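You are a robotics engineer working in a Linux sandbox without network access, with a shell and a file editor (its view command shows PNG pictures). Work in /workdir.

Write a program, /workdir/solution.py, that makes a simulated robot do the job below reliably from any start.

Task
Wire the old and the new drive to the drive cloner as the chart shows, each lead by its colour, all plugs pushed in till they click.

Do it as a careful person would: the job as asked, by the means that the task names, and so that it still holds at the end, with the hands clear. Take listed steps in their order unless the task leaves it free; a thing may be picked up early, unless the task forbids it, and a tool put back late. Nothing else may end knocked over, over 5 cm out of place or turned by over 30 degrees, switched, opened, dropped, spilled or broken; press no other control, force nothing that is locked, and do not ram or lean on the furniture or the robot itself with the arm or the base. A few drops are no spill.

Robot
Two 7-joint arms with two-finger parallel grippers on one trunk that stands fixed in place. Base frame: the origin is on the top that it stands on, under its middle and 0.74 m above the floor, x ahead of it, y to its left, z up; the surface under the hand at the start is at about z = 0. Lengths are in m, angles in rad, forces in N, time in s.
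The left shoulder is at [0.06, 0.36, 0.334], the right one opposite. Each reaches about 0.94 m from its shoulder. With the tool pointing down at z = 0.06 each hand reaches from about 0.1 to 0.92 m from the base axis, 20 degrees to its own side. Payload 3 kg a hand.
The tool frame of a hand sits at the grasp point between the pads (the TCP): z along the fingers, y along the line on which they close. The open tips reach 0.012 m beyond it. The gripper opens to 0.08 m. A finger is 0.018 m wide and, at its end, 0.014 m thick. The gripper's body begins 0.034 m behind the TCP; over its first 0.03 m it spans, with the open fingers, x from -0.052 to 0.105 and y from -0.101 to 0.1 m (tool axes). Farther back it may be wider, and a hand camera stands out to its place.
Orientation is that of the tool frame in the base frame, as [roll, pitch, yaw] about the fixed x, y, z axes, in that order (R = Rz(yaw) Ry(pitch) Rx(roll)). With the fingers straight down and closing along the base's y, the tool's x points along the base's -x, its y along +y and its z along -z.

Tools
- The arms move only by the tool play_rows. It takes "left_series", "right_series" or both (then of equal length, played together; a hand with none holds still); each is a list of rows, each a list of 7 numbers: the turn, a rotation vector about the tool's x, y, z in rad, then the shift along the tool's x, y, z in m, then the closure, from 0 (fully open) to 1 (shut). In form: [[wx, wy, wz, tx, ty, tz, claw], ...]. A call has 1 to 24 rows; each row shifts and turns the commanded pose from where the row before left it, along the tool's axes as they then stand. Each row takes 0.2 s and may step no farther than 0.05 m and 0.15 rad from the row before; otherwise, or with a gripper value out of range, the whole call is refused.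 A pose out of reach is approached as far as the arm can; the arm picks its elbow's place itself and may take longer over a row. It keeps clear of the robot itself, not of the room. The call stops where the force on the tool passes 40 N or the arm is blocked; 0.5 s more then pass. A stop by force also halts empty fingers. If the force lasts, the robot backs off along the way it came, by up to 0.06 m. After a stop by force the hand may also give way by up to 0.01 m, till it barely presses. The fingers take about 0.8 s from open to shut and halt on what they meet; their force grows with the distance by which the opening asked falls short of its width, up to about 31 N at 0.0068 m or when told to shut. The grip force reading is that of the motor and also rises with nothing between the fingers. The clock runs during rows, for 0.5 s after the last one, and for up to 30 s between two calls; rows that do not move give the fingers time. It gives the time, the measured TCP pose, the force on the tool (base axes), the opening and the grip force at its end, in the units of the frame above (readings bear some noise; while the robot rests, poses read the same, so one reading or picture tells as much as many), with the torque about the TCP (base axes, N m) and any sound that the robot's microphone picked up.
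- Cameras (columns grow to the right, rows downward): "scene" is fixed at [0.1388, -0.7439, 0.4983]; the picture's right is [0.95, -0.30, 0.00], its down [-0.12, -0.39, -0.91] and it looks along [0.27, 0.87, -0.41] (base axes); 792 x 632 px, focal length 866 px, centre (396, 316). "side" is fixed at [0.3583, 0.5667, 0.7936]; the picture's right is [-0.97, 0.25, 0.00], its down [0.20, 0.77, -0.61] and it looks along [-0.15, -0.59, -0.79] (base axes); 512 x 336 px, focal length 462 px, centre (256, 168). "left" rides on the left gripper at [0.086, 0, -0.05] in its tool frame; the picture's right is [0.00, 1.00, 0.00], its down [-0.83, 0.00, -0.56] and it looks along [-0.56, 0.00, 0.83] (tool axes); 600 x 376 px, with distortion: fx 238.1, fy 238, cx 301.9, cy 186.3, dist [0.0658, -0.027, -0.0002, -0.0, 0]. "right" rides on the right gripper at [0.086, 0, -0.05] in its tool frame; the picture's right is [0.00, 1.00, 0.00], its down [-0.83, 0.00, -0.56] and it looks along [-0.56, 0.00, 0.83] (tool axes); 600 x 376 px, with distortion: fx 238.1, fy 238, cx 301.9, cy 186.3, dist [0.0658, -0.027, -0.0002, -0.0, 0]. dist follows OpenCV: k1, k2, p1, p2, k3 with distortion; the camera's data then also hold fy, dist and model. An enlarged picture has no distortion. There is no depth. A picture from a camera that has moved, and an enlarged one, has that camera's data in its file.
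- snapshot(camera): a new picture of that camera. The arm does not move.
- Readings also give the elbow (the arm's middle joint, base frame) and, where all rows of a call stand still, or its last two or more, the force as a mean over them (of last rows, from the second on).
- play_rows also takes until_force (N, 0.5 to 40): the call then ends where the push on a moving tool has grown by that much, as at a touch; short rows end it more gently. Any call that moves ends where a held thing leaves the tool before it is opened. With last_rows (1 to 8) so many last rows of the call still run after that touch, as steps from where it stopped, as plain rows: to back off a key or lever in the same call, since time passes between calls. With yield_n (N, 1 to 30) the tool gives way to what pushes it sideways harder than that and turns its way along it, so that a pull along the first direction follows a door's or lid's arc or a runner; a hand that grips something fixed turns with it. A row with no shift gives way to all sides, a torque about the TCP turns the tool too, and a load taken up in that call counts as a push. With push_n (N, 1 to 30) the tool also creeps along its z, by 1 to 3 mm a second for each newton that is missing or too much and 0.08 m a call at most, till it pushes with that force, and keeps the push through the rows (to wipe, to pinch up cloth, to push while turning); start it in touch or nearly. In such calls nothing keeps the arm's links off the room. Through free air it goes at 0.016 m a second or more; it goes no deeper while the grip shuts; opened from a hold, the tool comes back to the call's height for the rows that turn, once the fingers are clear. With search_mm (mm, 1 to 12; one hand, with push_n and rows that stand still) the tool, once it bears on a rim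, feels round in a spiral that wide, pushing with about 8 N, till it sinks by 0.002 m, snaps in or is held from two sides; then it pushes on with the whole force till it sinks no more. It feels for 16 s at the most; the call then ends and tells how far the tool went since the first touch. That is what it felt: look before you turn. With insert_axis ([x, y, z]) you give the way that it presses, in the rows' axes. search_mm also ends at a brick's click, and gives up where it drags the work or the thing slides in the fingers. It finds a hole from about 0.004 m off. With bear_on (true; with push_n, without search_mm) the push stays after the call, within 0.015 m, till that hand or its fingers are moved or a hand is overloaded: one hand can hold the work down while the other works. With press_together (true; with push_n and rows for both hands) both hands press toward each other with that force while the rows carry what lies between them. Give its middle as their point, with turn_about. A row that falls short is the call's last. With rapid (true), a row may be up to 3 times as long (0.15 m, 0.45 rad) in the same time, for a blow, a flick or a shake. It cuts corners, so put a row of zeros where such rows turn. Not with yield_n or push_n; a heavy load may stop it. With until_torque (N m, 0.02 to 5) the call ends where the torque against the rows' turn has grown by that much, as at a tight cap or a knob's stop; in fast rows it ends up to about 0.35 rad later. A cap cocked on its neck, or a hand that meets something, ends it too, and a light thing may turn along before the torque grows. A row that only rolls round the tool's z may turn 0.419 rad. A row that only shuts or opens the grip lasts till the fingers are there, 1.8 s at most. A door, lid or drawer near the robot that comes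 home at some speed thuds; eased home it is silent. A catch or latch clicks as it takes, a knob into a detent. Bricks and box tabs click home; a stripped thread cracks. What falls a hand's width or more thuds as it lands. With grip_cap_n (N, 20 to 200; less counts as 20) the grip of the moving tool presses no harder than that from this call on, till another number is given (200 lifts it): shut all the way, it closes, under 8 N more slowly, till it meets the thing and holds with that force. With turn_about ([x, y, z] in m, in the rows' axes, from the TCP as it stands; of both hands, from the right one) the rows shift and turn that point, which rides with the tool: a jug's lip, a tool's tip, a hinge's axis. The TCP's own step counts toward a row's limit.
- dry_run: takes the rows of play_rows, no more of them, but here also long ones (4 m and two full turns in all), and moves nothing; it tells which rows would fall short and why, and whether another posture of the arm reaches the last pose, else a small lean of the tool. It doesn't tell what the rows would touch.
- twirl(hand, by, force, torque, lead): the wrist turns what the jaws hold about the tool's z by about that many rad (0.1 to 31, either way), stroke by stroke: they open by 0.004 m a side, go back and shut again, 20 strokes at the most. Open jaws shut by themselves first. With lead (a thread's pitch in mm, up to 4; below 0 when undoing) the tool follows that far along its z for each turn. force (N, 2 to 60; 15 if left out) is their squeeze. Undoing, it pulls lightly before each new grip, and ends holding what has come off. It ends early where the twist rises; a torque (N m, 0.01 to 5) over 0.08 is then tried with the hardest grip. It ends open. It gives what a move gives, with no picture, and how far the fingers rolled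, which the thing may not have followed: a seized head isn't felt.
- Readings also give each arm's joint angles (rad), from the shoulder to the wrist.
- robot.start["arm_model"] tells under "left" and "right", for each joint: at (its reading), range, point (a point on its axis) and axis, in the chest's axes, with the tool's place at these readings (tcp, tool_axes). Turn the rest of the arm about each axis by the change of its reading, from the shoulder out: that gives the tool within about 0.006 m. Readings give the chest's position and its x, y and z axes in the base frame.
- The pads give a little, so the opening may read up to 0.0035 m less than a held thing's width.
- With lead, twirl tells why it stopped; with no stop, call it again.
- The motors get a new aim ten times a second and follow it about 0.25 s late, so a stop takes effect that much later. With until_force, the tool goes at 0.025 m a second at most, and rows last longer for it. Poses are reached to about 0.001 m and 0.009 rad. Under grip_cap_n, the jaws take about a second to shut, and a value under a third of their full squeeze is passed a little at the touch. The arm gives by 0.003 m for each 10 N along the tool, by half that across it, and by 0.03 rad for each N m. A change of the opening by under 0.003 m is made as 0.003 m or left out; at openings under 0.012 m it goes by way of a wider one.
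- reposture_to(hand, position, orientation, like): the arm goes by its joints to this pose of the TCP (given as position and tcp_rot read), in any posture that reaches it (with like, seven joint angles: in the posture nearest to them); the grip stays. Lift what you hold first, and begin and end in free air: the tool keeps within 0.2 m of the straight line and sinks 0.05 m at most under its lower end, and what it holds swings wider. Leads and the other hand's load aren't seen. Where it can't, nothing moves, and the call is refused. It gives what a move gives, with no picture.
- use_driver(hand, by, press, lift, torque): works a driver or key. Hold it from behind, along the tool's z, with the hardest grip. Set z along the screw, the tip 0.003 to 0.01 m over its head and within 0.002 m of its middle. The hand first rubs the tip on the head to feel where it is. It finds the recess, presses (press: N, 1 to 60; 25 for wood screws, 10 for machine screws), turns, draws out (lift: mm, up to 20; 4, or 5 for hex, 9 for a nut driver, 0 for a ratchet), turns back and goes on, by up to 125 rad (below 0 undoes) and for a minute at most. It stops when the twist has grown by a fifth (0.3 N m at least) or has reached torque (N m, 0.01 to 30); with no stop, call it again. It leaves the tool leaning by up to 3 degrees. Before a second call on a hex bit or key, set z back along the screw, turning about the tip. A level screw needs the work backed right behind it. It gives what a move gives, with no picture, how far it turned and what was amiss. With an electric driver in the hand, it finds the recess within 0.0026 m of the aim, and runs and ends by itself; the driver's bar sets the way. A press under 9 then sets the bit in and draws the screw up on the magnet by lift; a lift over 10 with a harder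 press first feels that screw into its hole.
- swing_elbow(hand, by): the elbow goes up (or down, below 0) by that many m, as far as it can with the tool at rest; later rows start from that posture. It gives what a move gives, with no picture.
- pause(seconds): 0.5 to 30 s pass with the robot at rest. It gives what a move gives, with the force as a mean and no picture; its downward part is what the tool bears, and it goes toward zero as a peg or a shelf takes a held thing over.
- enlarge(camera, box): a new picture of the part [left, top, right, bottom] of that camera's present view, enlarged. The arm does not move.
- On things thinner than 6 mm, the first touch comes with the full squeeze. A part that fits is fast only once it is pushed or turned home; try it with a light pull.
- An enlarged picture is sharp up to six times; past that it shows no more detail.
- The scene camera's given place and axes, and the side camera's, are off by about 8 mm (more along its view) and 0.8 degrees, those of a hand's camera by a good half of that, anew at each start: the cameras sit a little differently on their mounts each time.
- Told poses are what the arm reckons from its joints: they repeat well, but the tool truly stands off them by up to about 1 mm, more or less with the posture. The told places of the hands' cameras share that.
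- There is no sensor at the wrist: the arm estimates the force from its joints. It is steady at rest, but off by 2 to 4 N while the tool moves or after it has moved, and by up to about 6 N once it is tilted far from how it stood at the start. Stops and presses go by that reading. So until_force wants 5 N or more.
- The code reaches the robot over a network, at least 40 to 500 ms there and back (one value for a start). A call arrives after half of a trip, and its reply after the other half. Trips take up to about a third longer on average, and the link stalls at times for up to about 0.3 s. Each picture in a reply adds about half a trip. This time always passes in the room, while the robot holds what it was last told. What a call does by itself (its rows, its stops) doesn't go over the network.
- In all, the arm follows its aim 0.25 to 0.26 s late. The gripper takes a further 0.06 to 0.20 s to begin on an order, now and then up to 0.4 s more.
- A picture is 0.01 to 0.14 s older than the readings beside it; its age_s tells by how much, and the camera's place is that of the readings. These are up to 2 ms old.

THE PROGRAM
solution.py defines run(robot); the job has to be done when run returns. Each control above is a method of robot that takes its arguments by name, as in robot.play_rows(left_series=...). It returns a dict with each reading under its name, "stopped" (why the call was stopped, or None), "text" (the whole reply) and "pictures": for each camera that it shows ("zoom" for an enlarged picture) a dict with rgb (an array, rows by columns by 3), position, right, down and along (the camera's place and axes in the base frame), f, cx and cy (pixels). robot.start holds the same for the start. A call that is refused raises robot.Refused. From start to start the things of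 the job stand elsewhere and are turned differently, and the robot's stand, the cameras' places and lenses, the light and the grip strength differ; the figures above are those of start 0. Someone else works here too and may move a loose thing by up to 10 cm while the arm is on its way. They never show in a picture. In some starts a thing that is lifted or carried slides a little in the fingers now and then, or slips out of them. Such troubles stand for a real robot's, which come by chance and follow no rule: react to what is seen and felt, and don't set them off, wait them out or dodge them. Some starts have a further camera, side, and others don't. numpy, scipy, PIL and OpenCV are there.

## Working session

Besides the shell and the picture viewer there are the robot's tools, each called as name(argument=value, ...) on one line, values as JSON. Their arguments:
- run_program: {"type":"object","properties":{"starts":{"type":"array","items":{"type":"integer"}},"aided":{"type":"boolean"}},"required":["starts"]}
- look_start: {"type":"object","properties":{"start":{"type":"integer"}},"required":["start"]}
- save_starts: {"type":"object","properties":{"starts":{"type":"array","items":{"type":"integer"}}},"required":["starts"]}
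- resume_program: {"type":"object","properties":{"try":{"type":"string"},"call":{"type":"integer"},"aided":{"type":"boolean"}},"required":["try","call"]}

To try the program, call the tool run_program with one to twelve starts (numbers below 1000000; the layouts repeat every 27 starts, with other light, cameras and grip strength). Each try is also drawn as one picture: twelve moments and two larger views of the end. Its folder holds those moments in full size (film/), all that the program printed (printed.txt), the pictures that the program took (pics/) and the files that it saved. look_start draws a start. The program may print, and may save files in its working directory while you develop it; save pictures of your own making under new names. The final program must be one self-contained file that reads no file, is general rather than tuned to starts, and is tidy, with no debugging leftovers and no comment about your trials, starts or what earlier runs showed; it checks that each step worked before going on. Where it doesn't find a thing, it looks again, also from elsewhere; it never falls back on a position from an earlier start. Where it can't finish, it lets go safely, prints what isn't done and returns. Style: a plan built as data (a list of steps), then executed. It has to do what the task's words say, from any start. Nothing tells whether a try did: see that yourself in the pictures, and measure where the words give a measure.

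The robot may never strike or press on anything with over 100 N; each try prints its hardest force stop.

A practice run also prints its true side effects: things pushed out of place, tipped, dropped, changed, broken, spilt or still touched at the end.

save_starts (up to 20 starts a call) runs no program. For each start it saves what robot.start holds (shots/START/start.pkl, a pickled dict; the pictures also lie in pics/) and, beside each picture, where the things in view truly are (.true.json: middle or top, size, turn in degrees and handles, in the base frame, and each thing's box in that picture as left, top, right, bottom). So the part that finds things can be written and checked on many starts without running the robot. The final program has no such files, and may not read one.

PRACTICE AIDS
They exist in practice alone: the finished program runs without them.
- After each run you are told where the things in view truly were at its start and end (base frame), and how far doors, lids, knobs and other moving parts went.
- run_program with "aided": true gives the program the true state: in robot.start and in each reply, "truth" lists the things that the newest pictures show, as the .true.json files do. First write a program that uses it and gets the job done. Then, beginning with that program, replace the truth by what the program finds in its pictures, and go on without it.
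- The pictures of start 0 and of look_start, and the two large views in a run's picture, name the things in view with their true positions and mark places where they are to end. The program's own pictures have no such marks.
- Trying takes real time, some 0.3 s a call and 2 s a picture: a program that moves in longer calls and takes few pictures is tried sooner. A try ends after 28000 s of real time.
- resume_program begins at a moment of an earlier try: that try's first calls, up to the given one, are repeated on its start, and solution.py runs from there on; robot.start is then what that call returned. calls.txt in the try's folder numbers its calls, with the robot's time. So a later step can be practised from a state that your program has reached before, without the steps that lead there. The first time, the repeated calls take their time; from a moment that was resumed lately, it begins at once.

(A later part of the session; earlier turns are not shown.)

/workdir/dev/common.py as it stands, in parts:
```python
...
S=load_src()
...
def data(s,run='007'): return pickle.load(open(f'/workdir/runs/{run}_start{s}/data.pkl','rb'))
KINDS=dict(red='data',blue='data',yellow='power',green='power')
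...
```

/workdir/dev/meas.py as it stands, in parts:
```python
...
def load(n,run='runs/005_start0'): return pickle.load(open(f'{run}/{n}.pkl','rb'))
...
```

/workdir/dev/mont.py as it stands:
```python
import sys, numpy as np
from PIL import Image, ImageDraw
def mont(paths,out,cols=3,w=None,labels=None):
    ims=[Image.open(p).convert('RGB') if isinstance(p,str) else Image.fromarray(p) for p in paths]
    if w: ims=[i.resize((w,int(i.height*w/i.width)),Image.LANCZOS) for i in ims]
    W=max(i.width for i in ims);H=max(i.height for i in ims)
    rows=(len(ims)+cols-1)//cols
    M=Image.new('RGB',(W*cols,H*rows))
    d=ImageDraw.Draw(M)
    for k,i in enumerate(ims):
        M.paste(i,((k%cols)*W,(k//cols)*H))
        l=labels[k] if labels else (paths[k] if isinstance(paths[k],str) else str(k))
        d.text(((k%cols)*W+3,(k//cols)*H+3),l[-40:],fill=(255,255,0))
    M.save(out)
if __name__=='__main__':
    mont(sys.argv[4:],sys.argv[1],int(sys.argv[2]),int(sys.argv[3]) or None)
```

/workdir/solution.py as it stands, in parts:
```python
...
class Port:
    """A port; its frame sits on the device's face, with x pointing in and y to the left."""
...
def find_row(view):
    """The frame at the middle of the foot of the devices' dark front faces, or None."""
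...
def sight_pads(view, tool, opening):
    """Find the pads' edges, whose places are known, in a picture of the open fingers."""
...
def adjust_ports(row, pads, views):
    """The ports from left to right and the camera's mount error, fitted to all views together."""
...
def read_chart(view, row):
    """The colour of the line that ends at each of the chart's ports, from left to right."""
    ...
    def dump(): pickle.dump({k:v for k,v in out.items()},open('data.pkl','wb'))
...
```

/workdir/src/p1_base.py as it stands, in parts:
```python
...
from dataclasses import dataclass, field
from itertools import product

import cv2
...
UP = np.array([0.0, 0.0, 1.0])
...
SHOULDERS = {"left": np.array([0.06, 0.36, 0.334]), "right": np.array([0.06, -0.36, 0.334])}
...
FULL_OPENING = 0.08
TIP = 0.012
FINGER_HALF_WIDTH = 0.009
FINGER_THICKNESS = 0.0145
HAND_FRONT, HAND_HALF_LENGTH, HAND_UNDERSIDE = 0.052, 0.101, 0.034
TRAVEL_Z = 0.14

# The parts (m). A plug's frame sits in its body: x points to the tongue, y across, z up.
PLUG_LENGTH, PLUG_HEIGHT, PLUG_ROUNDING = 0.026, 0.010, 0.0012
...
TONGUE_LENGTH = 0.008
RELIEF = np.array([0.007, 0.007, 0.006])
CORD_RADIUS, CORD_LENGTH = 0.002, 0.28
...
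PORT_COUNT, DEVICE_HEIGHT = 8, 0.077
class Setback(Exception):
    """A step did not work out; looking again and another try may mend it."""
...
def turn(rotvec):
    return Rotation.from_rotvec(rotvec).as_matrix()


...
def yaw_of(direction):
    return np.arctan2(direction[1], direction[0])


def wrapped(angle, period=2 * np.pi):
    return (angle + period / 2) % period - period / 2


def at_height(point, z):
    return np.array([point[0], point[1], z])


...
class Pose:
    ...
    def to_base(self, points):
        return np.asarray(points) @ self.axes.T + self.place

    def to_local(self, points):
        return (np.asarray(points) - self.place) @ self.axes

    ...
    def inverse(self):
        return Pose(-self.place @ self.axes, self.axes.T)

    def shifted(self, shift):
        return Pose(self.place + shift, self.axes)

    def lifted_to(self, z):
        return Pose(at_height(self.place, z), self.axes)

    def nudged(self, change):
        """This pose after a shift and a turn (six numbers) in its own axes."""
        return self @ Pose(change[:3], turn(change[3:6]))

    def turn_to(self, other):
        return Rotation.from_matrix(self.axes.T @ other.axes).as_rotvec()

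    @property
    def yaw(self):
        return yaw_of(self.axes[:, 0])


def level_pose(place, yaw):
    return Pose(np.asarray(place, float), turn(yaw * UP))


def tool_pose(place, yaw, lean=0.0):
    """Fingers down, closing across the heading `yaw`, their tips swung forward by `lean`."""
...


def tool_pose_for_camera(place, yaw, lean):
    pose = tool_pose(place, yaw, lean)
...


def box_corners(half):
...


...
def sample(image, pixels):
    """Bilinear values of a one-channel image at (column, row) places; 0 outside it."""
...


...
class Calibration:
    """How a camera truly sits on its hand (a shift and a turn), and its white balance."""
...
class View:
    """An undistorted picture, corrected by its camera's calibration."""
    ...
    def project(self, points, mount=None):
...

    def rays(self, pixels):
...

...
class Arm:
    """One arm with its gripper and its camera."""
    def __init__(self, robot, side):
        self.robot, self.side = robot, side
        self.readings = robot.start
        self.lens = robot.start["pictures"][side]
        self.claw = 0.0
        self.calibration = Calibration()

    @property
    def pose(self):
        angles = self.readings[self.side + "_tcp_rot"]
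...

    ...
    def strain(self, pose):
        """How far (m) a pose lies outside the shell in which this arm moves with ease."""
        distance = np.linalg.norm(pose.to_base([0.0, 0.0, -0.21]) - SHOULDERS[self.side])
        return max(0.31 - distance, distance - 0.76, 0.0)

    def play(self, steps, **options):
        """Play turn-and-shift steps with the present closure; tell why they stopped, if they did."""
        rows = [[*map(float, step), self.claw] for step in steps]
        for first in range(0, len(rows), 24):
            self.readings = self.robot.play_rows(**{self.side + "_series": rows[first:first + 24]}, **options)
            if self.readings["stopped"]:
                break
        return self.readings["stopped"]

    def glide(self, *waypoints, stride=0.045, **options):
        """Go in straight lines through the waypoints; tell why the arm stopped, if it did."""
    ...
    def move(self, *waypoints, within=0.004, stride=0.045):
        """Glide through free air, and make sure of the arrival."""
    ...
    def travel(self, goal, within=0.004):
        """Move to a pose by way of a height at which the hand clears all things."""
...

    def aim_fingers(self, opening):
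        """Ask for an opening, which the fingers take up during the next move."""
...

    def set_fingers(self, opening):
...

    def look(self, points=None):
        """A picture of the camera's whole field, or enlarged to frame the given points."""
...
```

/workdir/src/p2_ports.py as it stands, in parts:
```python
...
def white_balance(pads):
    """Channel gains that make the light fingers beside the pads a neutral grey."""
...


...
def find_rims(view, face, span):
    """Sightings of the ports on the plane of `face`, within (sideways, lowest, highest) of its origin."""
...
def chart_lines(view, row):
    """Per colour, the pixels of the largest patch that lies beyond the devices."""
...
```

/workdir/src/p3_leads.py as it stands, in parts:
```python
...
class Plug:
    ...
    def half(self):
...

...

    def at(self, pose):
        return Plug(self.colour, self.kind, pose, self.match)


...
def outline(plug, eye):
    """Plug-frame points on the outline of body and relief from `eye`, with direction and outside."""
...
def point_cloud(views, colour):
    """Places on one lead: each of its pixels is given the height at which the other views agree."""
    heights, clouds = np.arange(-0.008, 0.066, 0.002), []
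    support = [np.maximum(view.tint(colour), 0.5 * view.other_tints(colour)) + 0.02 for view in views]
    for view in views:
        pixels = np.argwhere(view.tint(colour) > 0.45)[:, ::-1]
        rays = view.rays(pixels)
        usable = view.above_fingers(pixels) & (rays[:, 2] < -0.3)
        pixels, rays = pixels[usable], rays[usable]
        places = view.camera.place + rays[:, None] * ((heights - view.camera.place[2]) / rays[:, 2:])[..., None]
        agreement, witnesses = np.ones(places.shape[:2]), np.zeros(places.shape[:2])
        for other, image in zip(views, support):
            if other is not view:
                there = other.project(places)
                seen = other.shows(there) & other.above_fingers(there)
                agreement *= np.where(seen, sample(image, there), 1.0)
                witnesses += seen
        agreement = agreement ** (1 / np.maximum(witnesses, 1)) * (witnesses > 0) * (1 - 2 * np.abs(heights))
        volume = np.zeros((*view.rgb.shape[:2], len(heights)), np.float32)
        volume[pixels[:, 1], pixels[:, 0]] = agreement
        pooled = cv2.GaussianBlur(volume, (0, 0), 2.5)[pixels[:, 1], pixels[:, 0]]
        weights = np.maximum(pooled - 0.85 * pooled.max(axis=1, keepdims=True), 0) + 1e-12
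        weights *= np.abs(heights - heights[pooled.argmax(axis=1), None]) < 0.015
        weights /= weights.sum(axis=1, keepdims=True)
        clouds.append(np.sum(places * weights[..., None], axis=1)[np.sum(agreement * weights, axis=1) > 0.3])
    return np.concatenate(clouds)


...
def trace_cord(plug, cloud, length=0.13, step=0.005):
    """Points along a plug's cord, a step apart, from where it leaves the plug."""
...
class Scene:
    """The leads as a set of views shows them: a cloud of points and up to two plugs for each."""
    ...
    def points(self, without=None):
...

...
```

View /workdir/dev/m1.png

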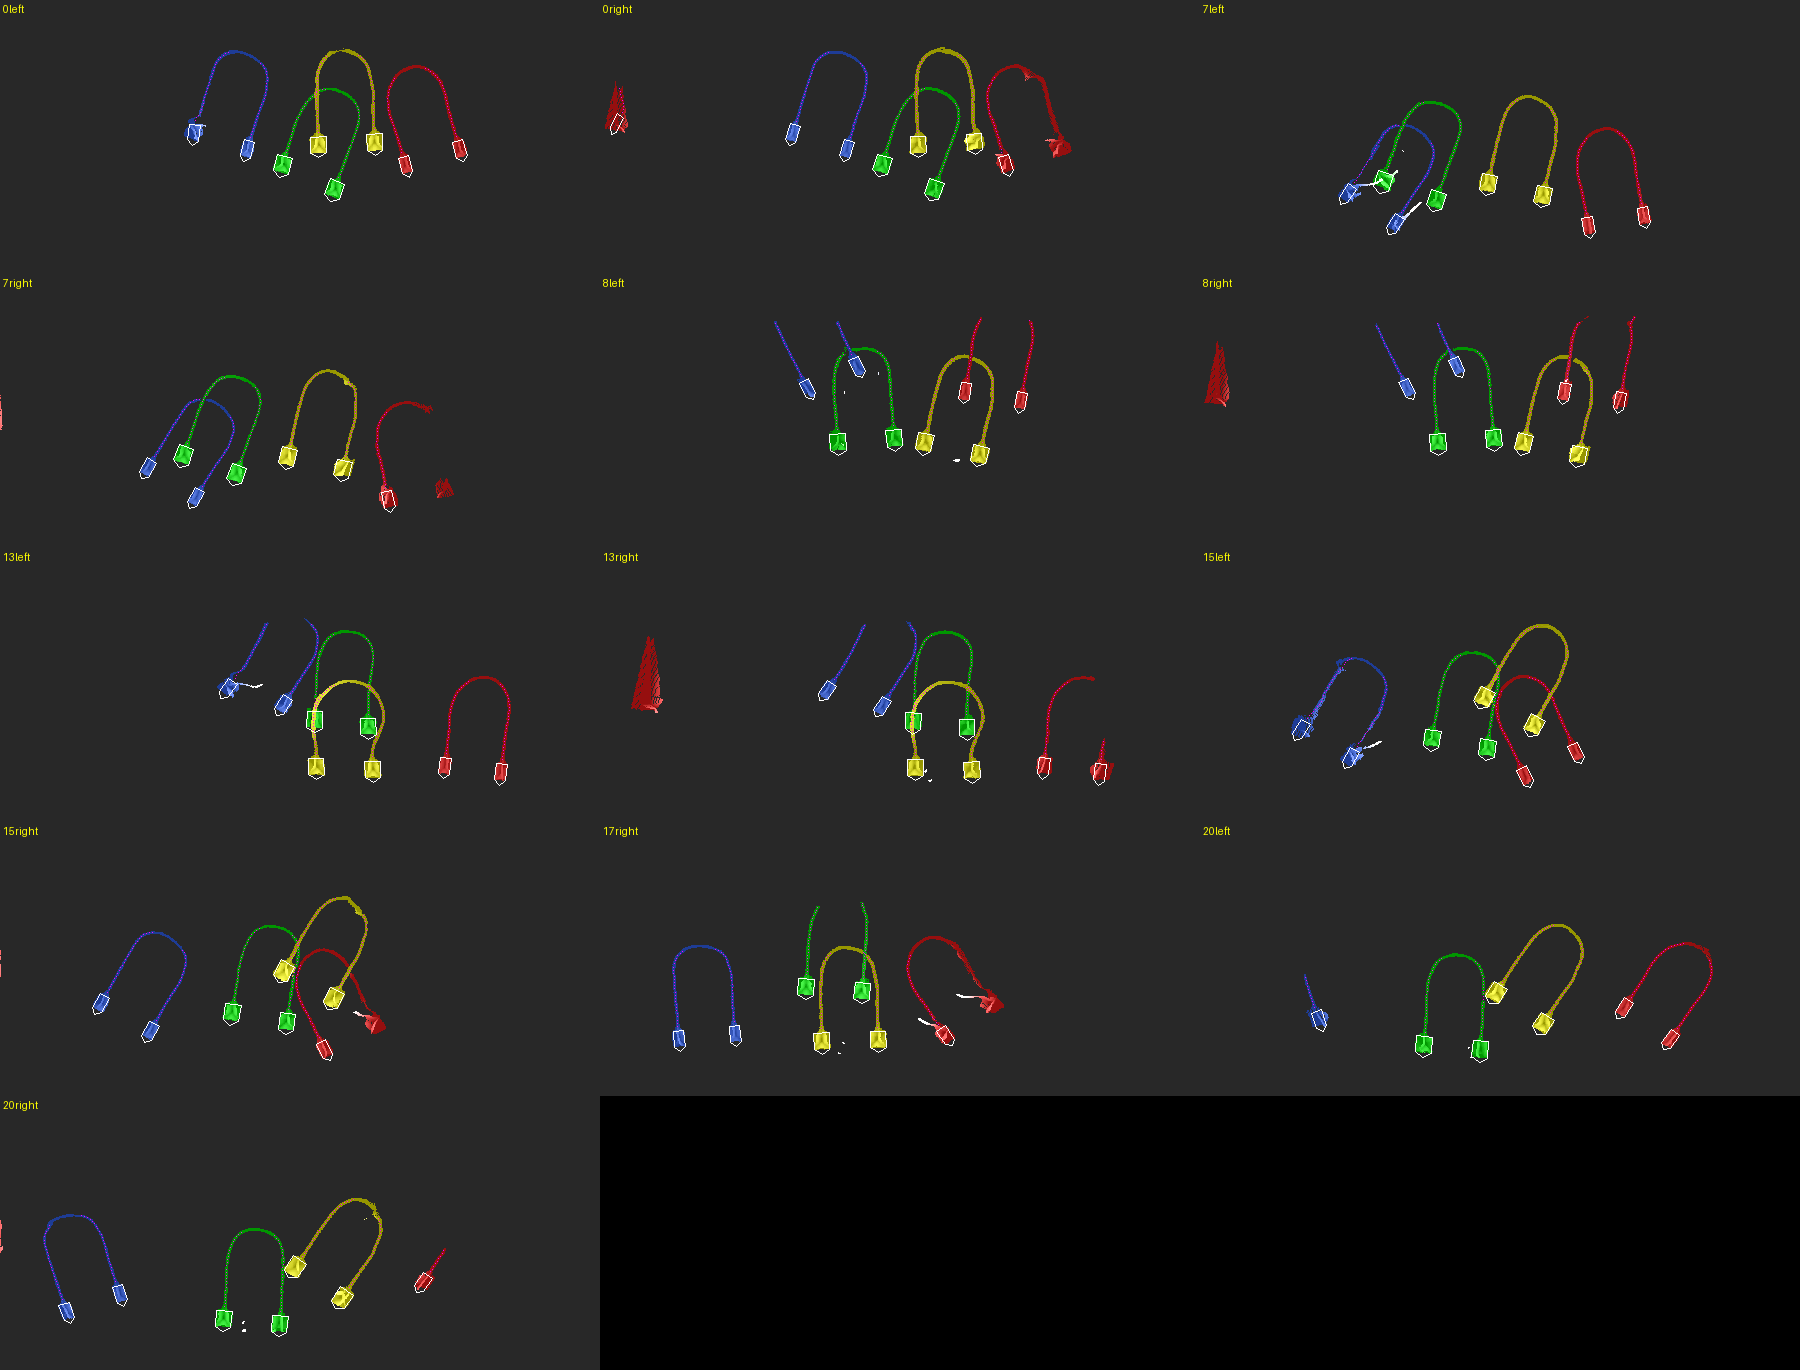

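```bash
cd /workdir && python - <<'EOF'
s=open('src/p3_leads.py').read()
s=s.replace('''                agreement *= np.where(seen, sample(image, there), 1.0)
                witnesses += seen
        agreement = agreement ** (1 / np.maximum(witnesses, 1)) * (witnesses > 0) * (1 - 2 * np.abs(heights))
''','''                agreement *= np.where(seen, sample(image, there), 0.55)
                witnesses += seen
        agreement = agreement ** (1 / (len(views) - 1)) * (witnesses > 0) * (1 - 2 * np.abs(heights))
''')
s=s.replace("np.sum(agreement * weights, axis=1) > 0.3]","np.sum(agreement * weights, axis=1) > 0.36]")
s=s.replace('''    def at(self, pose):''','''    def frame(self, margin):
        """The corners of a box round the whole plug."""
        return self.pose.to_base(box_corners(self.half + [TONGUE_LENGTH, 0, 0] + margin))

    def at(self, pose):''')
open('src/p3_leads.py','w').write(s)
s=open('src/p1_base.py').read()
s=s.replace('''        """How far (m) a pose lies outside the shell in which this arm moves with ease."""
        distance = np.linalg.norm(pose.to_base([0.0, 0.0, -0.21]) - SHOULDERS[self.side])
        return max(0.31 - distance, distance - 0.76, 0.0)
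''','''        """About how far (m) a pose lies outside the range in which this arm moves with ease."""
        wrist = pose.to_base([0.0, 0.0, -0.21]) - SHOULDERS[self.side]
        distance = np.linalg.norm(wrist)
        twist = self.outward * (yaw_of(-pose.axes[:, 0]) - yaw_of(wrist))
        return max(0.31 - distance, distance - 0.76, 0.1 * (twist - 1.9), 0.0)
''')
s=s.replace('''        self.robot, self.side = robot, side
''','''        self.robot, self.side = robot, side
        self.outward = np.sign(SHOULDERS[side][1])
''')
s=s.replace('''        self.calibration = Calibration()
''','''        self.calibration = Calibration()
        self.ports = []
        self.heard = []
''')
s=s.replace('''            if self.readings["stopped"]:
                break''','''            self.heard.append(str(self.readings.get("heard")))
            if self.readings["stopped"]:
                break''')
s=s.replace('TIP = 0.012\n','TIP = 0.0125\n').replace('HAND_FRONT, HAND_HALF_LENGTH, HAND_UNDERSIDE = 0.052, 0.101, 0.034\nTRAVEL_Z = 0.14\n','''HAND_UNDERSIDE = np.array([[x, y, -0.034] for x in (-0.052, 0.105) for y in (-0.101, 0.101)])
TRAVEL_Z, HOVER_Z, CARRY_Z = 0.14, 0.085, 0.063
''')
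s=s.replace('''    @property
    def yaw(self):
        return yaw_of(self.axes[:, 0])
''','''    @property
    def yaw(self):
        return yaw_of(self.axes[:, 0])

    @property
    def pitch(self):
        return np.arcsin(self.axes[2, 0])
''')
s=s.replace('from itertools import product\n','from itertools import permutations, product\n')
open('src/p1_base.py','w').write(s)
EOF
cat > src/p4_plan.py <<'EOF'
# ---------------------------------------------------------------- where to grip, where to put

@dataclass
class Grip:
    """A way to take a plug: by its sides, or by its cord with `slack` between fingers and plug."""
    plug: Plug
    tool: Pose
    opening: float
    clash: float
    cost: float
    slack: float = 0.0


def patch(half_length, half_width, spacing=0.004):
    """Points that cover a level rectangle."""
    xs, ys = (np.linspace(-half, half, int(2 * half / spacing) + 2) for half in (half_length, half_width))
    return np.array([[x, y, 0.0] for x in xs for y in ys])


def finger_patch(opening):
    return patch(FINGER_HALF_WIDTH, opening / 2 + FINGER_THICKNESS)


def device_gap(tool, row):
    """How far the hand's body stays in front of the devices, or over them."""
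    corners = row.to_local(tool.to_base(HAND_UNDERSIDE))
    return np.min(np.where(corners[:, 2] > DEVICE_HEIGHT, 1.0, -corners[:, 0]))


def side_grip_pose(plug, back=0.003, lowest_tips=0.001):
    tool = tool_pose(plug.pose.to_base([-back, 0.0, 0.0]), plug.pose.yaw, np.clip(plug.pose.pitch, -0.3, 0.3) + 0.03)
    return tool.lifted_to(max(tool.place[2] - 0.004, lowest_tips) + TIP)


class Surroundings:
    """All that lies round one plug, for judging where there is room for the fingers."""

    def __init__(self, scene, plug, row):
        self.plug, self.row = plug, row
        own = scene.clouds[plug.colour]
        self.cord = trace_cord(plug, own)
        on_plug = np.all(np.abs(plug.pose.to_local(own)[:, :2]) < plug.half[:2] + [RELIEF[0], 0.005], axis=1)
        on_cord = cKDTree(self.cord[:, :2]).query(own[:, :2])[0] < 0.007
        tops = [other.pose.to_base(patch(other.half[0] + 0.004, other.half[1], 0.002) + [0.004, 0, other.half[2]])
                for colour in COLOURS for other in scene.plugs(colour) if other is not plug]
        self.points = np.concatenate([own[~on_plug & ~on_cord], scene.points(plug.colour), *tops])
        self._trees = {}

    def crowding(self, places, above, margin=0.004):
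        """How many of the places (last but one axis) have something near that is higher than `above`."""
        level = round(above / 0.002)
        if level not in self._trees:
            self._trees[level] = cKDTree(self.points[self.points[:, 2] > level * 0.002, :2])
        distance = self._trees[level].query(places[..., :2], k=[6])[0][..., 0]
        return np.maximum(1 - distance / margin, 0).sum(axis=-1)

    def side_grips(self):
        """Grips on the plug's sides; over a lying cord the finger tips stay a little higher."""
        plug, opening = self.plug, 2 * self.plug.half[1] + 0.011
        covered = self.crowding(plug.pose.to_base(patch(*plug.half[:2])), plug.pose.place[2] + 0.004, 0.003)
        for back in (0.003, 0.001, 0.005, 0.007):
            fingers = side_grip_pose(plug, back).to_base(finger_patch(opening))
            lying = self.crowding(fingers, -0.02)
            tool = side_grip_pose(plug, back, 2 * CORD_RADIUS + 0.0003 if lying > 0.3 else 0.001)
            if device_gap(tool, self.row) > 0.004:
                clash = covered + self.crowding(fingers, max(tool.place[2] - TIP - 0.003, 0.008))
                yield Grip(plug, tool, opening, clash, clash + 0.03 * lying + 50 * abs(back - 0.003))

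    def cord_grips(self):
        """Grips on the cord, best near the plug, where the fingers may also stand a little askew."""
        opening = 0.016
        for index, skew in product(range(1, len(self.cord) - 1), (0.0, -0.25, 0.25, -0.5, 0.5)):
            place, slack = self.cord[index], 0.005 * index
            yaw = wrapped(yaw_of(self.cord[index - 1] - self.cord[index + 1]) - self.row.yaw, np.pi) + self.row.yaw
            tool = tool_pose(at_height(place, max(place[2] - 0.008, 0.0) + TIP), yaw + skew)
            if device_gap(tool, self.row) > 0.005 and place[0] > NEAREST_X - 0.03:
                clash = self.crowding(tool.to_base(finger_patch(opening)), place[2] - 0.012)
                yield Grip(self.plug, tool, opening, clash, clash + 25 * slack + 4 * skew ** 2, slack)

    def open_place(self, grip, arm, anchor):
        """The tool pose that brings the plug to where it can be gripped by its sides, and its cost."""
        hold = grip.tool.inverse() @ self.plug.pose
        askew = wrapped(self.plug.pose.yaw - self.row.yaw)
        room = patch(0.02, self.plug.half[1] + 0.022, 0.008)
        fingers, best = finger_patch(grip.opening), (np.inf, None)
        turns = {-askew, -askew / 2} if grip.slack < 0.04 else {wrapped(self.row.yaw - yaw_of(-grip.tool.axes[:, 0]))}
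        for back, aside, rotation in product(np.arange(-0.06, 0.161, 0.01), np.arange(-0.12, 0.121, 0.015), turns):
            shift = self.row.axes @ [-back, aside, 0.0]
            rotation = np.clip(rotation, -1.4, 1.4)
            tool = Pose(at_height(grip.tool.place + shift, TIP + 0.001), turn(rotation * UP) @ grip.tool.axes)
            plug = (tool @ hold).lifted_to(PLUG_HEIGHT / 2)
            gap = device_gap(side_grip_pose(self.plug.at(plug)), self.row)
            if device_gap(tool, self.row) < 0.005 or gap < 0.012 or abs(self.row.to_local(tool.place)[1]) > 0.34:
                continue
            path = np.linspace(grip.tool.place, tool.place, 6)[1:, None] + fingers[::3] @ tool.axes.T
            cost = (10 * np.linalg.norm(shift) + 40 * max(0.035 - gap, 0) + 2 * abs(askew + rotation)
                    + 150 * grip.slack * (abs(aside) + 3 * max(-back, 0)) + 100 * arm.strain(tool)
                    + 150 * max(NEAREST_X - tool.place[0], 0)
                    + self.crowding(plug.to_base(room), 0.008, 0.01)
                    + 0.15 * self.crowding(plug.to_base(room), -0.02, 0.01)
                    + 0.3 * self.crowding(tool.to_base(fingers), -0.02)
                    + 0.5 * self.crowding(path, 0.014, 0.008).sum())
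            if anchor is not None:
                reserve = CORD_LENGTH - grip.slack - np.linalg.norm(tool.place - anchor)
                cost += 300 * max(0.06 - reserve, 0)
            best = min(best, (cost, tool), key=lambda choice: choice[0])
        return best


def rests_on(upper, lower):
    """Whether one lead's cloud lies on top of another's where the two meet."""
    if not len(upper) or not len(lower):
        return False
    meeting = [cloud[cKDTree(other[:, :2]).query(cloud[:, :2])[0] < 0.005, 2]
               for cloud, other in ((upper, lower), (lower, upper))]
    return min(map(len, meeting)) > 10 and np.median(meeting[0]) - np.median(meeting[1]) > 0.0015


def lead_order(scene):
    """Leads that lie on top come first; apart from that, the taut data leads go under the power leads."""
    piled = [(a, b) for a, b in permutations(COLOURS, 2) if rests_on(scene.clouds[a], scene.clouds[b])]

    def awkwardness(order):
        return (sum(order.index(upper) > order.index(lower) for upper, lower in piled),
                sum(rank for rank, colour in enumerate(order) if scene.kinds[colour] == "data"))

    return min(permutations(COLOURS), key=awkwardness)


EOF
cat > src/p5_job.py <<'EOF'
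# ---------------------------------------------------------------- the job

def seat_of(port, gap=0.0):
    """The pose of a plug that is home in the port, or that stands `gap` short of it."""
    return port.pose.shifted(-(PLUG_LENGTH / 2 + gap) * port.pose.axes[:, 0])


class Job:
    """What is known of the bench, and the actions that the steps are made of."""

    def __init__(self, robot):
        self.arms = [Arm(robot, side) for side in SHOULDERS]
        self.arm = self.arms[0]
        self.row = None
        self.wiring, self.kinds, self.order = [], {}, []
        self.clicked = set()
        self.hold = None

    # ---- hands

    def park(self, arm):
        arm.aim_fingers(FULL_OPENING)
        arm.move(arm.pose.lifted_to(max(arm.pose.place[2], 0.3)),
                 tool_pose([0.3, 0.68 * arm.outward, 0.38], 0.6 * arm.outward), within=0.02)

    def park_both(self, attempt=0):
        for arm in sorted(self.arms, key=lambda arm: arm is not self.arm):
            self.park(arm)

    def use(self, arm):
        if arm is not self.arm:
            self.park(self.arm)
            self.arm = arm

    def easiest_arm(self, *poses):
        return min(self.arms, key=lambda arm: max(map(arm.strain, poses)) + 0.001 * (arm is not self.arm))

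    def let_go(self):
        """Set down whatever the hand holds, and raise the hand."""
        arm = self.arm
        try:
            if self.hold is not None and arm.opening > 0.001:
                here = arm.pose
                level = tool_pose(here.place, yaw_of(-here.axes[:, 0]))
                back = max(0.03 - device_gap(level.lifted_to(TIP), self.row), 0.0)
                arm.glide(here.shifted(-back * self.row.axes[:, 0]), stride=0.015)
                self.lower_to(arm.pose.lifted_to(TIP + 0.002))
        finally:
            self.hold = None
            if arm.pose.place[2] < HOVER_Z - 0.01:
                arm.set_fingers(max(arm.opening + 0.008, 0.016) if arm.claw > 0.99 else arm.opening)
                arm.glide(arm.pose.lifted_to(HOVER_Z), stride=0.02)

    def lower_to(self, goal):
        """Go down gently, no farther than to a touch; tell by how much the hand stays above the goal."""
        self.arm.glide(goal, stride=0.004, until_force=7)
        return self.arm.pose.place[2] - goal.place[2]

    # ---- looking

    def look_from(self, place, yaw, lean, points=None):
        self.arm.aim_fingers(FULL_OPENING)
        self.arm.travel(tool_pose_for_camera(place, yaw, lean), within=0.01)
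        return self.arm.look(points)

    def find_devices(self, attempt):
        place = np.array([[0.24, 0.0, 0.38], [0.3, 0.1, 0.4], [0.3, -0.1, 0.4]])[attempt % 3]
        self.row = find_row(self.look_from(place, 0.0, -0.26))
        if self.row is None:
            raise Setback("the devices are not seen")

    def find_ports(self, attempt, arm):
        """Measure the ports with this arm's camera, which calibrates the camera as well."""
        self.use(arm)
        arm.calibration, views, pads = Calibration(), [], None
        for index, aside in enumerate(arm.outward * np.array([0.2, 0.12, 0.0, -0.12, -0.2]) * (1 - 0.1 * attempt)):
            depth, height = ((0.12, 0.17), (0.16, 0.19))[(index + attempt) % 2]
            part = self.row.to_base(box_corners([0.0, 0.15, 0.02]) + [0.0, aside, 0.035])
            views.append(self.look_from(self.row.to_base([-depth, aside, height]), self.row.yaw, 0.0, part))
            if index == attempt:
                fingers = arm.look(arm.pose.to_base(box_corners([0.02, 0.058, 0.012])))
                pads = sight_pads(fingers, arm.pose, arm.opening)
        arm.ports, mount = adjust_ports(self.row, pads, views)
        arm.calibration = Calibration(mount, white_balance(pads))
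        middle = np.mean([port.pose.place for port in arm.ports], axis=0)
        self.row = level_pose(at_height(middle, 0.0), arm.ports[0].pose.yaw)

    def read_wiring(self, attempt):
        """Read from the chart which colour goes to which port; each lead must join ports of one kind."""
        place = self.row.to_base([0.03 * attempt, 0.0, 0.38])
        whole = self.look_from(place, self.row.yaw, 0.0)
        pixels = np.concatenate(list(chart_lines(whole, self.row).values()))
        box = box_corners([45.0, 20.0, 0.0])[:, :2]
        close = self.arm.look(whole.camera.place + whole.rays((pixels[::5, None] + box).reshape(-1, 2)))
        wiring = read_chart(chart_lines(close, self.row))
        kinds = {(colour, port.kind) for colour, port in zip(wiring, self.arm.ports)}
        if len(wiring) != PORT_COUNT or len(kinds) != len(COLOURS):
            raise Setback("the chart is not made out")
        self.wiring, self.kinds = wiring, dict(kinds)

    def survey(self, attempt=0):
        """Map the leads from four places; each further attempt looks from other places."""
        aside, depth, height = ((0.0, 0.0, 0.32), (0.05, 0.04, 0.3), (-0.03, 0.07, 0.34))[attempt % 3]
        stations = [(0.22, 0.0, -0.75), (0.08, 0.16, -0.32), (-0.06, 0.0, -0.75), (-0.2, 0.16, -0.32)]
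        stations = [(self.row.to_base([-d - depth, self.arm.outward * (u + aside), height]), lean + 2 * depth)
                    for u, d, lean in stations]
        if np.linalg.norm(stations[0][0] - self.arm.pose.place) > np.linalg.norm(stations[-1][0] - self.arm.pose.place):
            stations.reverse()
        return Scene([self.look_from(place, self.row.yaw, lean) for place, lean in stations], self.row, self.kinds)

    def choose_order(self, attempt):
        self.order = lead_order(self.survey(attempt))

    def ports_of(self, colour):
        return [index for index, wanted in enumerate(self.wiring) if wanted == colour]

    def loose_plugs(self, scene, colour):
        """The lead's plugs that are not home; a port whose plug is seen to have left it is open again."""
        plugs = list(scene.plugs(colour))
        for index in self.clicked.intersection(self.ports_of(colour)):
            seat = seat_of(self.arm.ports[index])
            home = [plug for plug in plugs if np.linalg.norm(plug.pose.place - seat.place) < 0.008]
            if home:
                plugs = [plug for plug in plugs if plug is not home[0]]
            elif len(scene.plugs(colour)) == 2:
                self.clicked.discard(index)
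        return sorted(plugs, key=lambda plug: -self.row.to_local(plug.pose.place)[1])

    # ---- handling

    def take(self, grip):
        """Check from close by that the plug still lies there, then go down and grip."""
        arm = self.arm
        arm.aim_fingers(grip.opening)
        arm.travel(grip.tool.lifted_to(HOVER_Z).shifted((grip.plug.pose.place - grip.tool.place) * [1, 1, 0]))
        spread = np.array([0.002, 0.002, 0.001, 0.1, 0.1, 0.1])
        plug = fit_plug([arm.look(grip.plug.frame(0.01))], grip.plug, spread, (0.004, 0.002, 0.001, 0.0005))
        shift = (plug.pose.place - grip.plug.pose.place) * [1, 1, 0]
        if plug.match < 0.45 or np.linalg.norm(shift) > 0.006:
            raise Setback(f"the {plug.colour} plug is no longer where it was seen")
        rotation = 0.0 if grip.slack else wrapped(plug.pose.yaw - grip.plug.pose.yaw)
        tool = Pose(grip.tool.place + shift, turn(rotation * UP) @ grip.tool.axes)
        arm.move(tool.lifted_to(HOVER_Z), tool.shifted(0.016 * UP), within=0.001, stride=0.02)
        if self.lower_to(tool.shifted(-0.001 * UP) if grip.slack else tool) > 0.0055:
            raise Setback(f"the fingers come down on something beside the {plug.colour} plug")
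        arm.set_fingers(0.0)
        self.hold = arm.pose.inverse() @ plug.pose
        least, most = (0.0008, 0.0085) if grip.slack else 2 * plug.half[1] + np.array([-0.003, 0.001])
        if not least < arm.opening < most:
            raise Setback(f"the fingers close to {arm.opening:.4f} m on the {plug.colour} lead")
        return plug

    def draw_out(self, grip, goal):
        """Bring a plug into the open, close over the table."""
        self.take(grip)
        arm = self.arm
        height = max(arm.pose.place[2], TIP + 0.012)
        arm.move(arm.pose.lifted_to(height), goal.lifted_to(height), stride=0.015)
        self.lower_to(goal.lifted_to(max(goal.place[2], TIP + 0.002)))
        self.hold = None
        self.let_go()

    def measure_hold(self, plug, port):
        """Measure how the plug sits between the fingers, and where the port shows beside it."""
        arm = self.arm
        expected = plug.at(arm.pose @ self.hold)
        view = arm.look(np.concatenate([expected.frame(0.003), port.pose.to_base(box_corners([0.0, 0.014, 0.007]))]))
        spread = np.array([0.004, 0.0007, 0.003, 0.02, 0.2, 0.02])
        for ahead, pitch in product((0.0, -0.005, 0.005), (0.0, -0.3, 0.3)):
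            start = expected.at(expected.pose.nudged(np.array([ahead, 0, 0, 0, pitch, 0])))
            held = fit_plug([view], start, spread, (0.003, 0.002, 0.001, 0.0005))
            if held.match > 0.7:
                break
        else:
            raise Setback(f"the {plug.colour} plug is not made out between the fingers")
        self.hold = arm.pose.inverse() @ held.pose
        for _, seen in find_rims(view, port.pose, (0.018, -0.01, 0.01)):
            eye, spot = port.pose.to_local([view.camera.place, seen.pose.place])
            on_face = spot - (spot - eye) * spot[0] / (spot[0] - eye[0])
            if seen.kind == port.kind and np.linalg.norm(on_face) < 0.003:
                return Port(port.kind, port.pose.shifted(port.pose.axes @ on_face))
        return port

    def offering(self, port, gap):
        """The tool pose that holds the plug square to the port, `gap` short of home."""
        seat = seat_of(port, gap)
        tool = tool_pose(np.zeros(3), port.pose.yaw, max(-(tool_pose(np.zeros(3), 0.0) @ self.hold).pitch, -0.03))
        return tool.shifted(seat.place - (tool @ self.hold).place)

    def push_home(self, port):
        """Push straight in, feeling for the opening; tell whether the plug clicked."""
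        arm = self.arm
        arm.heard.clear()
        inward = port.pose.axes[:, 0]
        arm.play([np.zeros(6)] * 5, push_n=28, search_mm=4, insert_axis=list(map(float, inward @ arm.pose.axes)))
        short = -seat_of(port).to_local((arm.pose @ self.hold).place)[0]
        if not any("snap" in sound for sound in arm.heard) and short < 0.005:
            arm.glide(arm.pose.shifted(0.012 * inward), stride=0.002, until_force=12)
        return any("snap" in sound for sound in arm.heard)

    def plug_in(self, grip, index):
        """Carry a plug to its port, push it in till it clicks, let go, and see that it sits."""
        arm, port = self.arm, self.arm.ports[index]
        plug = self.take(grip)
        self.hold = centred(self.hold)
        standoff = TONGUE_LENGTH + 0.011
        start = arm.pose
        if self.row.to_local(plug.pose.place)[0] > -PLUG_LENGTH:
            start = start.shifted(-standoff * self.row.axes[:, 0])
        arm.move(start, start.lifted_to(CARRY_Z), self.offering(port, standoff + 0.025).lifted_to(CARRY_Z), stride=0.025)
        for _ in range(3):
            arm.move(self.offering(port, standoff), within=0.001, stride=0.015)
            seen = self.measure_hold(plug, port)
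            if not -0.001 < -self.hold.place[0] < 0.012 or abs((tool_pose(np.zeros(3), 0.0) @ self.hold).pitch) > 0.45:
                raise Setback(f"the {plug.colour} plug has slid too far between the fingers")
            arm.move(self.offering(seen, TONGUE_LENGTH + 0.003), within=0.0007, stride=0.01)
            if self.push_home(seen):
                break
            arm.glide(arm.pose.shifted(-0.015 * port.pose.axes[:, 0]), stride=0.005)
        else:
            raise Setback(f"the {plug.colour} plug does not click into port {index + 1}")
        self.hold = None
        self.let_go()
        self.clicked.add(index)
        self.check_seat(index)

    def check_seat(self, index):
        """From just above a port, make sure that its plug sits flush."""
        port = self.arm.ports[index]
        home = Plug(self.wiring[index], port.kind, seat_of(port))
        spread = np.array([0.004, 0.001, 0.0005, 0.03, 0.05, 0.05])
        plug = fit_plug([self.arm.look(home.frame(0.008))], home, spread, (0.004, 0.002, 0.001, 0.0005))
        if plug.match < 0.45 or np.linalg.norm(plug.pose.place - home.pose.place) > 0.0025:
            self.clicked.discard(index)
            raise Setback(f"the {home.colour} plug does not sit in port {index + 1}")

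    def connect_end(self, attempt, colour, ends):
        """Work on a lead till `ends` of its plugs are in."""
        for draws in range(4):
            if len(self.clicked.intersection(self.ports_of(colour))) >= ends:
                return
            scene = self.survey(attempt)
            plugs = self.loose_plugs(scene, colour)
            open_ports = [index for index in self.ports_of(colour) if index not in self.clicked]
            if not plugs:
                raise Setback(f"no loose {colour} plug is seen")
            anchor = next((seat_of(self.arm.ports[index], RELIEF[0] + PLUG_LENGTH / 2).place
                           for index in self.ports_of(colour) if index in self.clicked), None)
            direct, indirect = [], []
            for plug, index in zip(plugs, open_ports):
                around = Surroundings(scene, plug, self.row)
                seat = seat_of(self.arm.ports[index])
                tug = sum(np.linalg.norm(other.pose.place - seat.place) for other in plugs if other is not plug)
                for grip in around.side_grips():
                    arm = self.easiest_arm(grip.tool, side_grip_pose(plug.at(seat)))
                    if arm.strain(grip.tool) < 0.03:
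                        direct.append((grip.cost + 5 * tug, grip, arm, index))
                for grip in sorted(around.cord_grips(), key=lambda grip: grip.cost)[:1]:
                    arm = self.easiest_arm(grip.tool, grip.tool.shifted(-0.07 * self.row.axes[:, 0]))
                    indirect.append((grip.cost + 5 * tug, grip, arm, around))
            _, grip, arm, index = min(direct, key=lambda choice: choice[0], default=(None,) * 4)
            if grip and (grip.clash < 1.0 + 2 * draws + attempt or not indirect):
                self.use(arm)
                self.plug_in(grip, index)
                continue
            if not indirect:
                raise Setback(f"there is no room to grip the {colour} lead")
            _, grip, arm, around = min(indirect, key=lambda choice: choice[0])
            _, goal = around.open_place(grip, arm, anchor)
            if goal is None:
                raise Setback(f"there is no room to lay the {colour} plug down")
            self.use(arm)
            self.draw_out(grip, goal)
        if len(self.clicked.intersection(self.ports_of(colour))) < ends:
            raise Setback(f"the {colour} plug is still hard to get at")

    def check_all(self, attempt):
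        """Look at each port once more."""
        for index in sorted(self.clicked):
            port = self.arm.ports[index]
            tool = side_grip_pose(Plug(self.wiring[index], port.kind, seat_of(port))).lifted_to(HOVER_Z)
            self.arm.move(tool) if self.arm.pose.place[2] < TRAVEL_Z else self.arm.travel(tool)
            try:
                self.check_seat(index)
            except Setback as setback:
                print(f"Check: {setback}.")


def centred(hold):
    """A plug's pose in the tool once the fingers have squared it between them."""
    level = tool_pose(np.zeros(3), 0.0)
    plug = level @ hold
    return level.inverse() @ Pose(plug.place * [1, 0, 1], turn([0.0, -plug.pitch, 0.0]))


# ---------------------------------------------------------------- the plan

@dataclass
class Step:
    aim: str
    action: object
    arguments: tuple = ()
    attempts: int = 3


def preparation(job):
    return [Step("move the hands out of the view", job.park_both),
            Step("find the devices", job.find_devices),
            *(Step(f"find the ports with the {arm.side} camera", job.find_ports, (arm,), 4) for arm in job.arms),
            Step("read the chart", job.read_wiring),
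            Step("see how the leads lie", job.choose_order)]


def wiring_plan(job):
    steps = [Step(f"plug in the {colour} lead's {which} end", job.connect_end, (colour, ends), 6)
             for colour in job.order for ends, which in ((1, "first"), (2, "second"))]
    return [*steps, Step("check all plugs", job.check_all)]


def execute(job, plan, stop_on_failure):
    """Run the steps in turn, each till it works or its attempts are used up; tell whether all worked."""
    all_worked = True
    for step in plan:
        for attempt in range(step.attempts):
            try:
                step.action(attempt, *step.arguments)
                break
            except (Setback, job.arm.robot.Refused) as setback:
                print(f"Trying to {step.aim}: {setback}.")
                job.let_go()
        else:
            all_worked = False
            if stop_on_failure:
                break
    return all_worked


def run(robot):
    job = Job(robot)
    if execute(job, preparation(job), stop_on_failure=True):
        for _ in range(3):
            execute(job, wiring_plan(job), stop_on_failure=False)
            if len(job.clicked) == PORT_COUNT:
                break
    execute(job, [Step("clear the hands", job.park_both)], stop_on_failure=False)
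    missing = [f"port {index + 1}" for index in range(PORT_COUNT) if index not in job.clicked]
    print(f"Not done: no plug sits in {', '.join(missing)} (from the left)." if missing else "All plugs are in.")
EOF
sed -i 's/^TRAVEL_Z, HOVER_Z, CARRY_Z = 0.14, 0.085, 0.063/TRAVEL_Z, HOVER_Z, CARRY_Z = 0.14, 0.085, 0.063\nNEAREST_X = 0.2/' src/p1_base.py
cat > dev/wrap.py <<'EOF'


# ================= development instrumentation (not part of the final program)
import pickle as _pk, functools as _ft, time as _tm
_LOG=open('log.txt','w'); _N=[0]; _J=[None]
def _mm(v): return np.round(np.asarray(v)*1000,1).tolist()
def _log(*a):
    j=_J[0]
    print('[%d t=%.0f]'%(_N[0],j.arm.readings['clock'] if j else 0),*a,file=_LOG,flush=True)
def _wrapm(cls,name,before=None,after=None):
    f=getattr(cls,name)
    @_ft.wraps(f)
    def g(*a,**k):
        if before: before(*a,**k)
        try: r=f(*a,**k)
        except Setback as e:
            if not getattr(e,'logged',0): _log('SETBACK in',name,e); e.logged=1
            raise
        if after: after(r,*a,**k)
        return r
    setattr(cls,name,g)
_wrapm(Job,'__init__',after=lambda r,j,robot:_J.__setitem__(0,j))
def _pl(p): return '%s %s yaw %.0f pitch %.0f roll %.0f m%.2f'%(p.colour,_mm(p.pose.place),np.degrees(p.pose.yaw),np.degrees(p.pose.pitch),np.degrees(np.arctan2(p.pose.axes[2,1],p.pose.axes[2,2])),p.match)
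def _tl(t): return '%s yaw %.0f lean %.0f'%(_mm(t.place),np.degrees(yaw_of(-t.axes[:,0])),-np.degrees(t.pitch))
def _aplay(r,arm,steps,**o):
    _N[0]+=(len(steps)+23)//24
    R=arm.readings
    if r or o or R.get('heard'): _log('  play',arm.side,{k:v for k,v in o.items() if k!='insert_axis'},'->',r,R.get('heard'),_mm(arm.pose.place),'F',R[arm.side+'_contact_force'],'w',R[arm.side+'_width'],[v for k,v in R.items() if 'since the first' in k])
_wrapm(Arm,'play',after=_aplay)
_V=[0]
def _vinit(r,v,picture,cal):
    _N[0]+=1; _V[0]+=1; v.n=_N[0]
    _pk.dump(dict(pic={k:(cv2.imencode('.png',np.asarray(x))[1] if k=='rgb' else x) for k,x in picture.items()},mount=cal.mount,gains=cal.gains),open('v%04d.pkl'%v.n,'wb'))
_wrapm(View,'__init__',after=_vinit)
def _survey(sc,j,*a):
    _log('survey',j.arm.side,[v.n for v in sc.views])
    for c in COLOURS:
        for p in sc.plugs(c): _log('      ',_pl(p))
    _pk.dump(dict(views=[v.n for v in sc.views],row=(j.row.place,j.row.axes),clicked=set(j.clicked),ports=[(p.kind,p.pose.place,p.pose.axes) for p in j.arm.ports]),open('s%04d.pkl'%_N[0],'wb'))
_wrapm(Job,'survey',after=_survey)
_fit=fit_plug
def fit_plug(views,plug,spread,*a):
    r=_fit(views,plug,spread,*a)
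    if len(views)==1:
        _log('  fit',views[0].n,_pl(r),'moved',_mm(plug.pose.to_local(r.pose.place)))
        im=np.clip(views[0].rgb,0,255).astype(np.uint8)
        for p in views[0].project(r.pose.to_base(outline(r,r.pose.to_local(views[0].camera.place))[0])): cv2.circle(im,(int(np.clip(p[0],-9,999)+.5),int(np.clip(p[1],-9,999)+.5)),1,(255,255,255),-1)
        cv2.imwrite('fit%04d.jpg'%views[0].n,im[...,::-1])
    return r
_wrapm(Job,'find_ports',after=lambda r,j,a,arm:_log('ports',arm.side,'mount',_mm(arm.calibration.mount),[_mm(p.pose.place) for p in arm.ports]))
_wrapm(Job,'read_wiring',after=lambda r,j,a:_log('wiring',j.wiring))
_wrapm(Job,'choose_order',after=lambda r,j,a:_log('order',j.order))
_wrapm(Job,'connect_end',before=lambda j,a,c,e:_log('== connect',c,e,'attempt',a))
_wrapm(Job,'take',before=lambda j,g:_log('take',j.arm.side,_pl(g.plug),'tool',_tl(g.tool),'clash %.1f cost %.1f slack %.3f strain %.3f'%(g.clash,g.cost,g.slack,j.arm.strain(g.tool))),after=lambda r,j,g:_log('  took w',j.arm.opening,_tl(j.arm.pose),j.arm.readings[j.arm.side+'_joint angles']))
_wrapm(Job,'draw_out',before=lambda j,g,goal:_log('DRAW to',_tl(goal)))
_wrapm(Job,'plug_in',before=lambda j,g,i:_log('PLUG into',i))
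_wrapm(Job,'measure_hold',after=lambda r,j,pl,port:_log('  hold',_mm(j.hold.place),'pitch %.1f'%np.degrees((tool_pose(np.zeros(3),0.0)@j.hold).pitch),'rim',_mm(port.pose.to_local(r.pose.place)) if r is not port else None))
_wrapm(Job,'push_home',after=lambda r,j,port:_log('  pushed',r,'short',_mm(seat_of(port).to_local((j.arm.pose@j.hold).place))))
for _n in ('check_seat','check_all','find_devices','park'): _wrapm(Job,_n)
_wrapm(Job,'let_go',after=lambda r,j:_log('  let go',_tl(j.arm.pose)))
EOF
cat > dev/build.sh <<'EOF'
#!/bin/bash
cd /workdir
if [ "$1" = clean ]; then cat src/p*.py > solution.py; else cat src/p*.py dev/wrap.py $1 > solution.py; fi
python -c "import ast;ast.parse(open('solution.py').read())" && wc -l solution.py
EOF
chmod +x dev/build.sh; dev/build.sh
cat > dev/t9.py <<'EOF'
from common import *
import time
np.set_printoptions(suppress=True,linewidth=200,precision=1)
cal=pickle.load(open('dev/cal7.pkl','rb'))
class R: start=pickle.load(open('/workdir/shots/0/start.pkl','rb'))
arms=[S.Arm(R,s) for s in ('left','right')]
for (s,side),(mount,gains,ports) in cal.items():
    if side=='right' or s not in (0,13,15,8): continue
    d=data(s); c=S.Calibration(mount,gains)
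    row=S.level_pose(S.at_height(np.mean([p[1] for p in ports],axis=0),0),ports[0][2])
    sc=S.Scene([S.View(p,c) for p in d[side+'survey']],row,KINDS)
    print(s,S.lead_order(sc))
    for col in S.COLOURS:
        for p in sc.plugs(col):
            t0=time.time()
            a=S.Surroundings(sc,p,row)
            sg=min(a.side_grips(),key=lambda g:g.cost,default=None)
            cg=min(a.cord_grips(),key=lambda g:g.cost,default=None)
            o=''
            if cg:
                arm=min(arms,key=lambda m:m.strain(cg.tool.shifted([-.07,0,0])))
                cost,goal=a.open_place(cg,arm,None)
                o='cord s%.3f clash %.1f -> %s %s cost %.1f'%(cg.slack,cg.clash,arm.side,(goal.place-cg.tool.place)*1000 if goal else None,cost)
            print('  ',col,p.pose.place*1000,'side',('clash %.1f z %.1f'%(sg.clash,sg.tool.place[2]*1000)) if sg else None,o,'%.1fs'%(time.time()-t0))
EOF
python dev/t9.py
```

```text
1240 solution.py
0 ('red', 'blue', 'yellow', 'green')
   red [293.5 168.7   5.4] side None cord s0.005 clash 0.0 -> right [-20.  15.   1.] cost 0.3 1.0s
   red [268.3 255.5   4.9] side clash 0.0 z 13.5 cord s0.005 clash 0.0 -> right [0. 0. 1.] cost 0.0 0.4s
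   yellow [261.9  29.5   6.9] side clash 0.0 z 15.4 cord s0.005 clash 0.0 -> left [0. 0. 1.] cost 0.2 0.5s
   yellow [257.7 119.5   6.3] side clash 0.0 z 16.8 cord s0.005 clash 0.9 -> right [-30.  75.   1.] cost 1.2 0.5s
   green [332.6  55.4   6.3] side None cord s0.020 clash 0.0 -> left [-40.  -0.   1.] cost 5.7 0.3s
   green [293.3 -27.3   6.8] side None cord s0.005 clash 0.0 -> left [-70.  -0.   1.] cost 1.0 0.5s
   blue [268.7 -84.3   6.8] side clash 0.0 z 15.3 cord s0.005 clash 0.0 -> left [-10.  -0.   1.] cost 0.1 0.5s
   blue [ 242.4 -170.3    7.2] side clash 0.0 z 15.4 cord s0.005 clash 0.0 -> left [0. 0. 1.] cost 0.2 0.4s
8 ('red', 'blue', 'yellow', 'green')
   red [232.2 193.7   5.2] side clash 0.0 z 13.7 cord s0.005 clash 0.0 -> right [0. 0. 1.] cost 0.0 1.0s
   red [217.2 104.7   4.8] side clash 0.0 z 13.5 cord s0.005 clash 0.0 -> right [10. -0.  1.] cost 0.5 0.6s
   yellow [318.5 127.7   5.1] side None cord s0.005 clash 0.0 -> right [-40.   0.   1.] cost 0.4 0.3s
   yellow [299.4  39.6   4.1] side None cord s0.005 clash 0.0 -> left [-20.  15.   1.] cost 0.3 0.4s
   green [292.8  -9.1   3.4] side clash 0.0 z 13.5 cord s0.005 clash 0.0 -> left [-10. -15.   1.] cost 0.2 0.4s
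   green [299.4 -99.4   2.5] side clash 0.0 z 13.5 cord s0.005 clash 0.0 -> left [-20.   0.   1.] cost 0.2 0.3s
   blue [ 212.3 -148.     3.4] side clash 0.0 z 13.5 cord s0.005 clash 0.0 -> left [10. -0.  1.] cost 0.1 0.4s
   blue [176.6 -68.6   4. ] side clash 0.0 z 16.8  0.0s
13 ('red', 'blue', 'yellow', 'green')
   red [378.4 232.2   6.1] side None cord s0.015 clash 0.0 -> right [-50.    0.1   1. ] cost 0.5 0.9s
   red [388.8 321.5   6.1] side None cord s0.025 clash 0.0 -> right [-60.    0.1   1. ] cost 0.6 0.3s
   yellow [379.9  25.9   5.7] side None cord s0.020 clash 0.0 -> left [ -50.2 -104.9    1. ] cost 1.5 0.3s
   yellow [384.2 116.3   6. ] side None cord s0.015 clash 0.0 -> left [-49.8  75.1   1. ] cost 1.5 0.4s
   green [315.8 109.2   6.3] side clash 0.0 z 16.8 cord s0.065 clash 0.0 -> right [-10.1 -30.    1. ] cost 1.5 0.3s
   green [304.9  23.3   6.1] side clash 20.6 z 16.8 cord s0.040 clash 0.0 -> left [  9.8 -75.    1. ] cost 3.6 0.3s
   blue [280.2 -26.2   6.2] side clash 0.0 z 14.7 cord s0.005 clash 0.0 -> left [-10. -15.   1.] cost 0.2 0.5s
15 ('blue', 'yellow', 'red', 'green')
   red [394.1  39.9   5. ] side None cord s0.030 clash 0.0 -> left [-129.9   15.6    1. ] cost 4.3 0.7s
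   red [355.9 121.4   4.4] side None cord s0.005 clash 0.0 -> left [-30.    0.1   1. ] cost 0.3 0.3s
   yellow [312.5  55.1   6.5] side clash 0.0 z 15.0 cord s0.005 clash 0.0 -> left [ -0.1 -15.    1. ] cost 0.4 0.4s
   yellow [268.2 -24.7   6.7] side clash 0.0 z 16.8 cord s0.055 clash 0.0 -> left [ 19.7 -60.1   1. ] cost 3.1 0.3s
   green [350.1 -19.9   5.2] side clash 0.0 z 16.8 cord s0.005 clash 3.4 -> left [-20.1 -29.9   1. ] cost 0.4 0.4s
   green [ 334.6 -108.5    5.2] side clash 0.0 z 13.7 cord s0.005 clash 0.0 -> left [-10.   0.   1.] cost 0.1 0.3s
   blue [ 364.5 -238.7    6.6] side None cord s0.030 clash 0.0 -> left [-60.    0.3  -0.1] cost 0.6 0.3s
   blue [ 320.5 -316.4    7.2] side None cord s0.005 clash 0.0 -> left [ 0.   0.  -0.6] cost 0.0 0.3s
```

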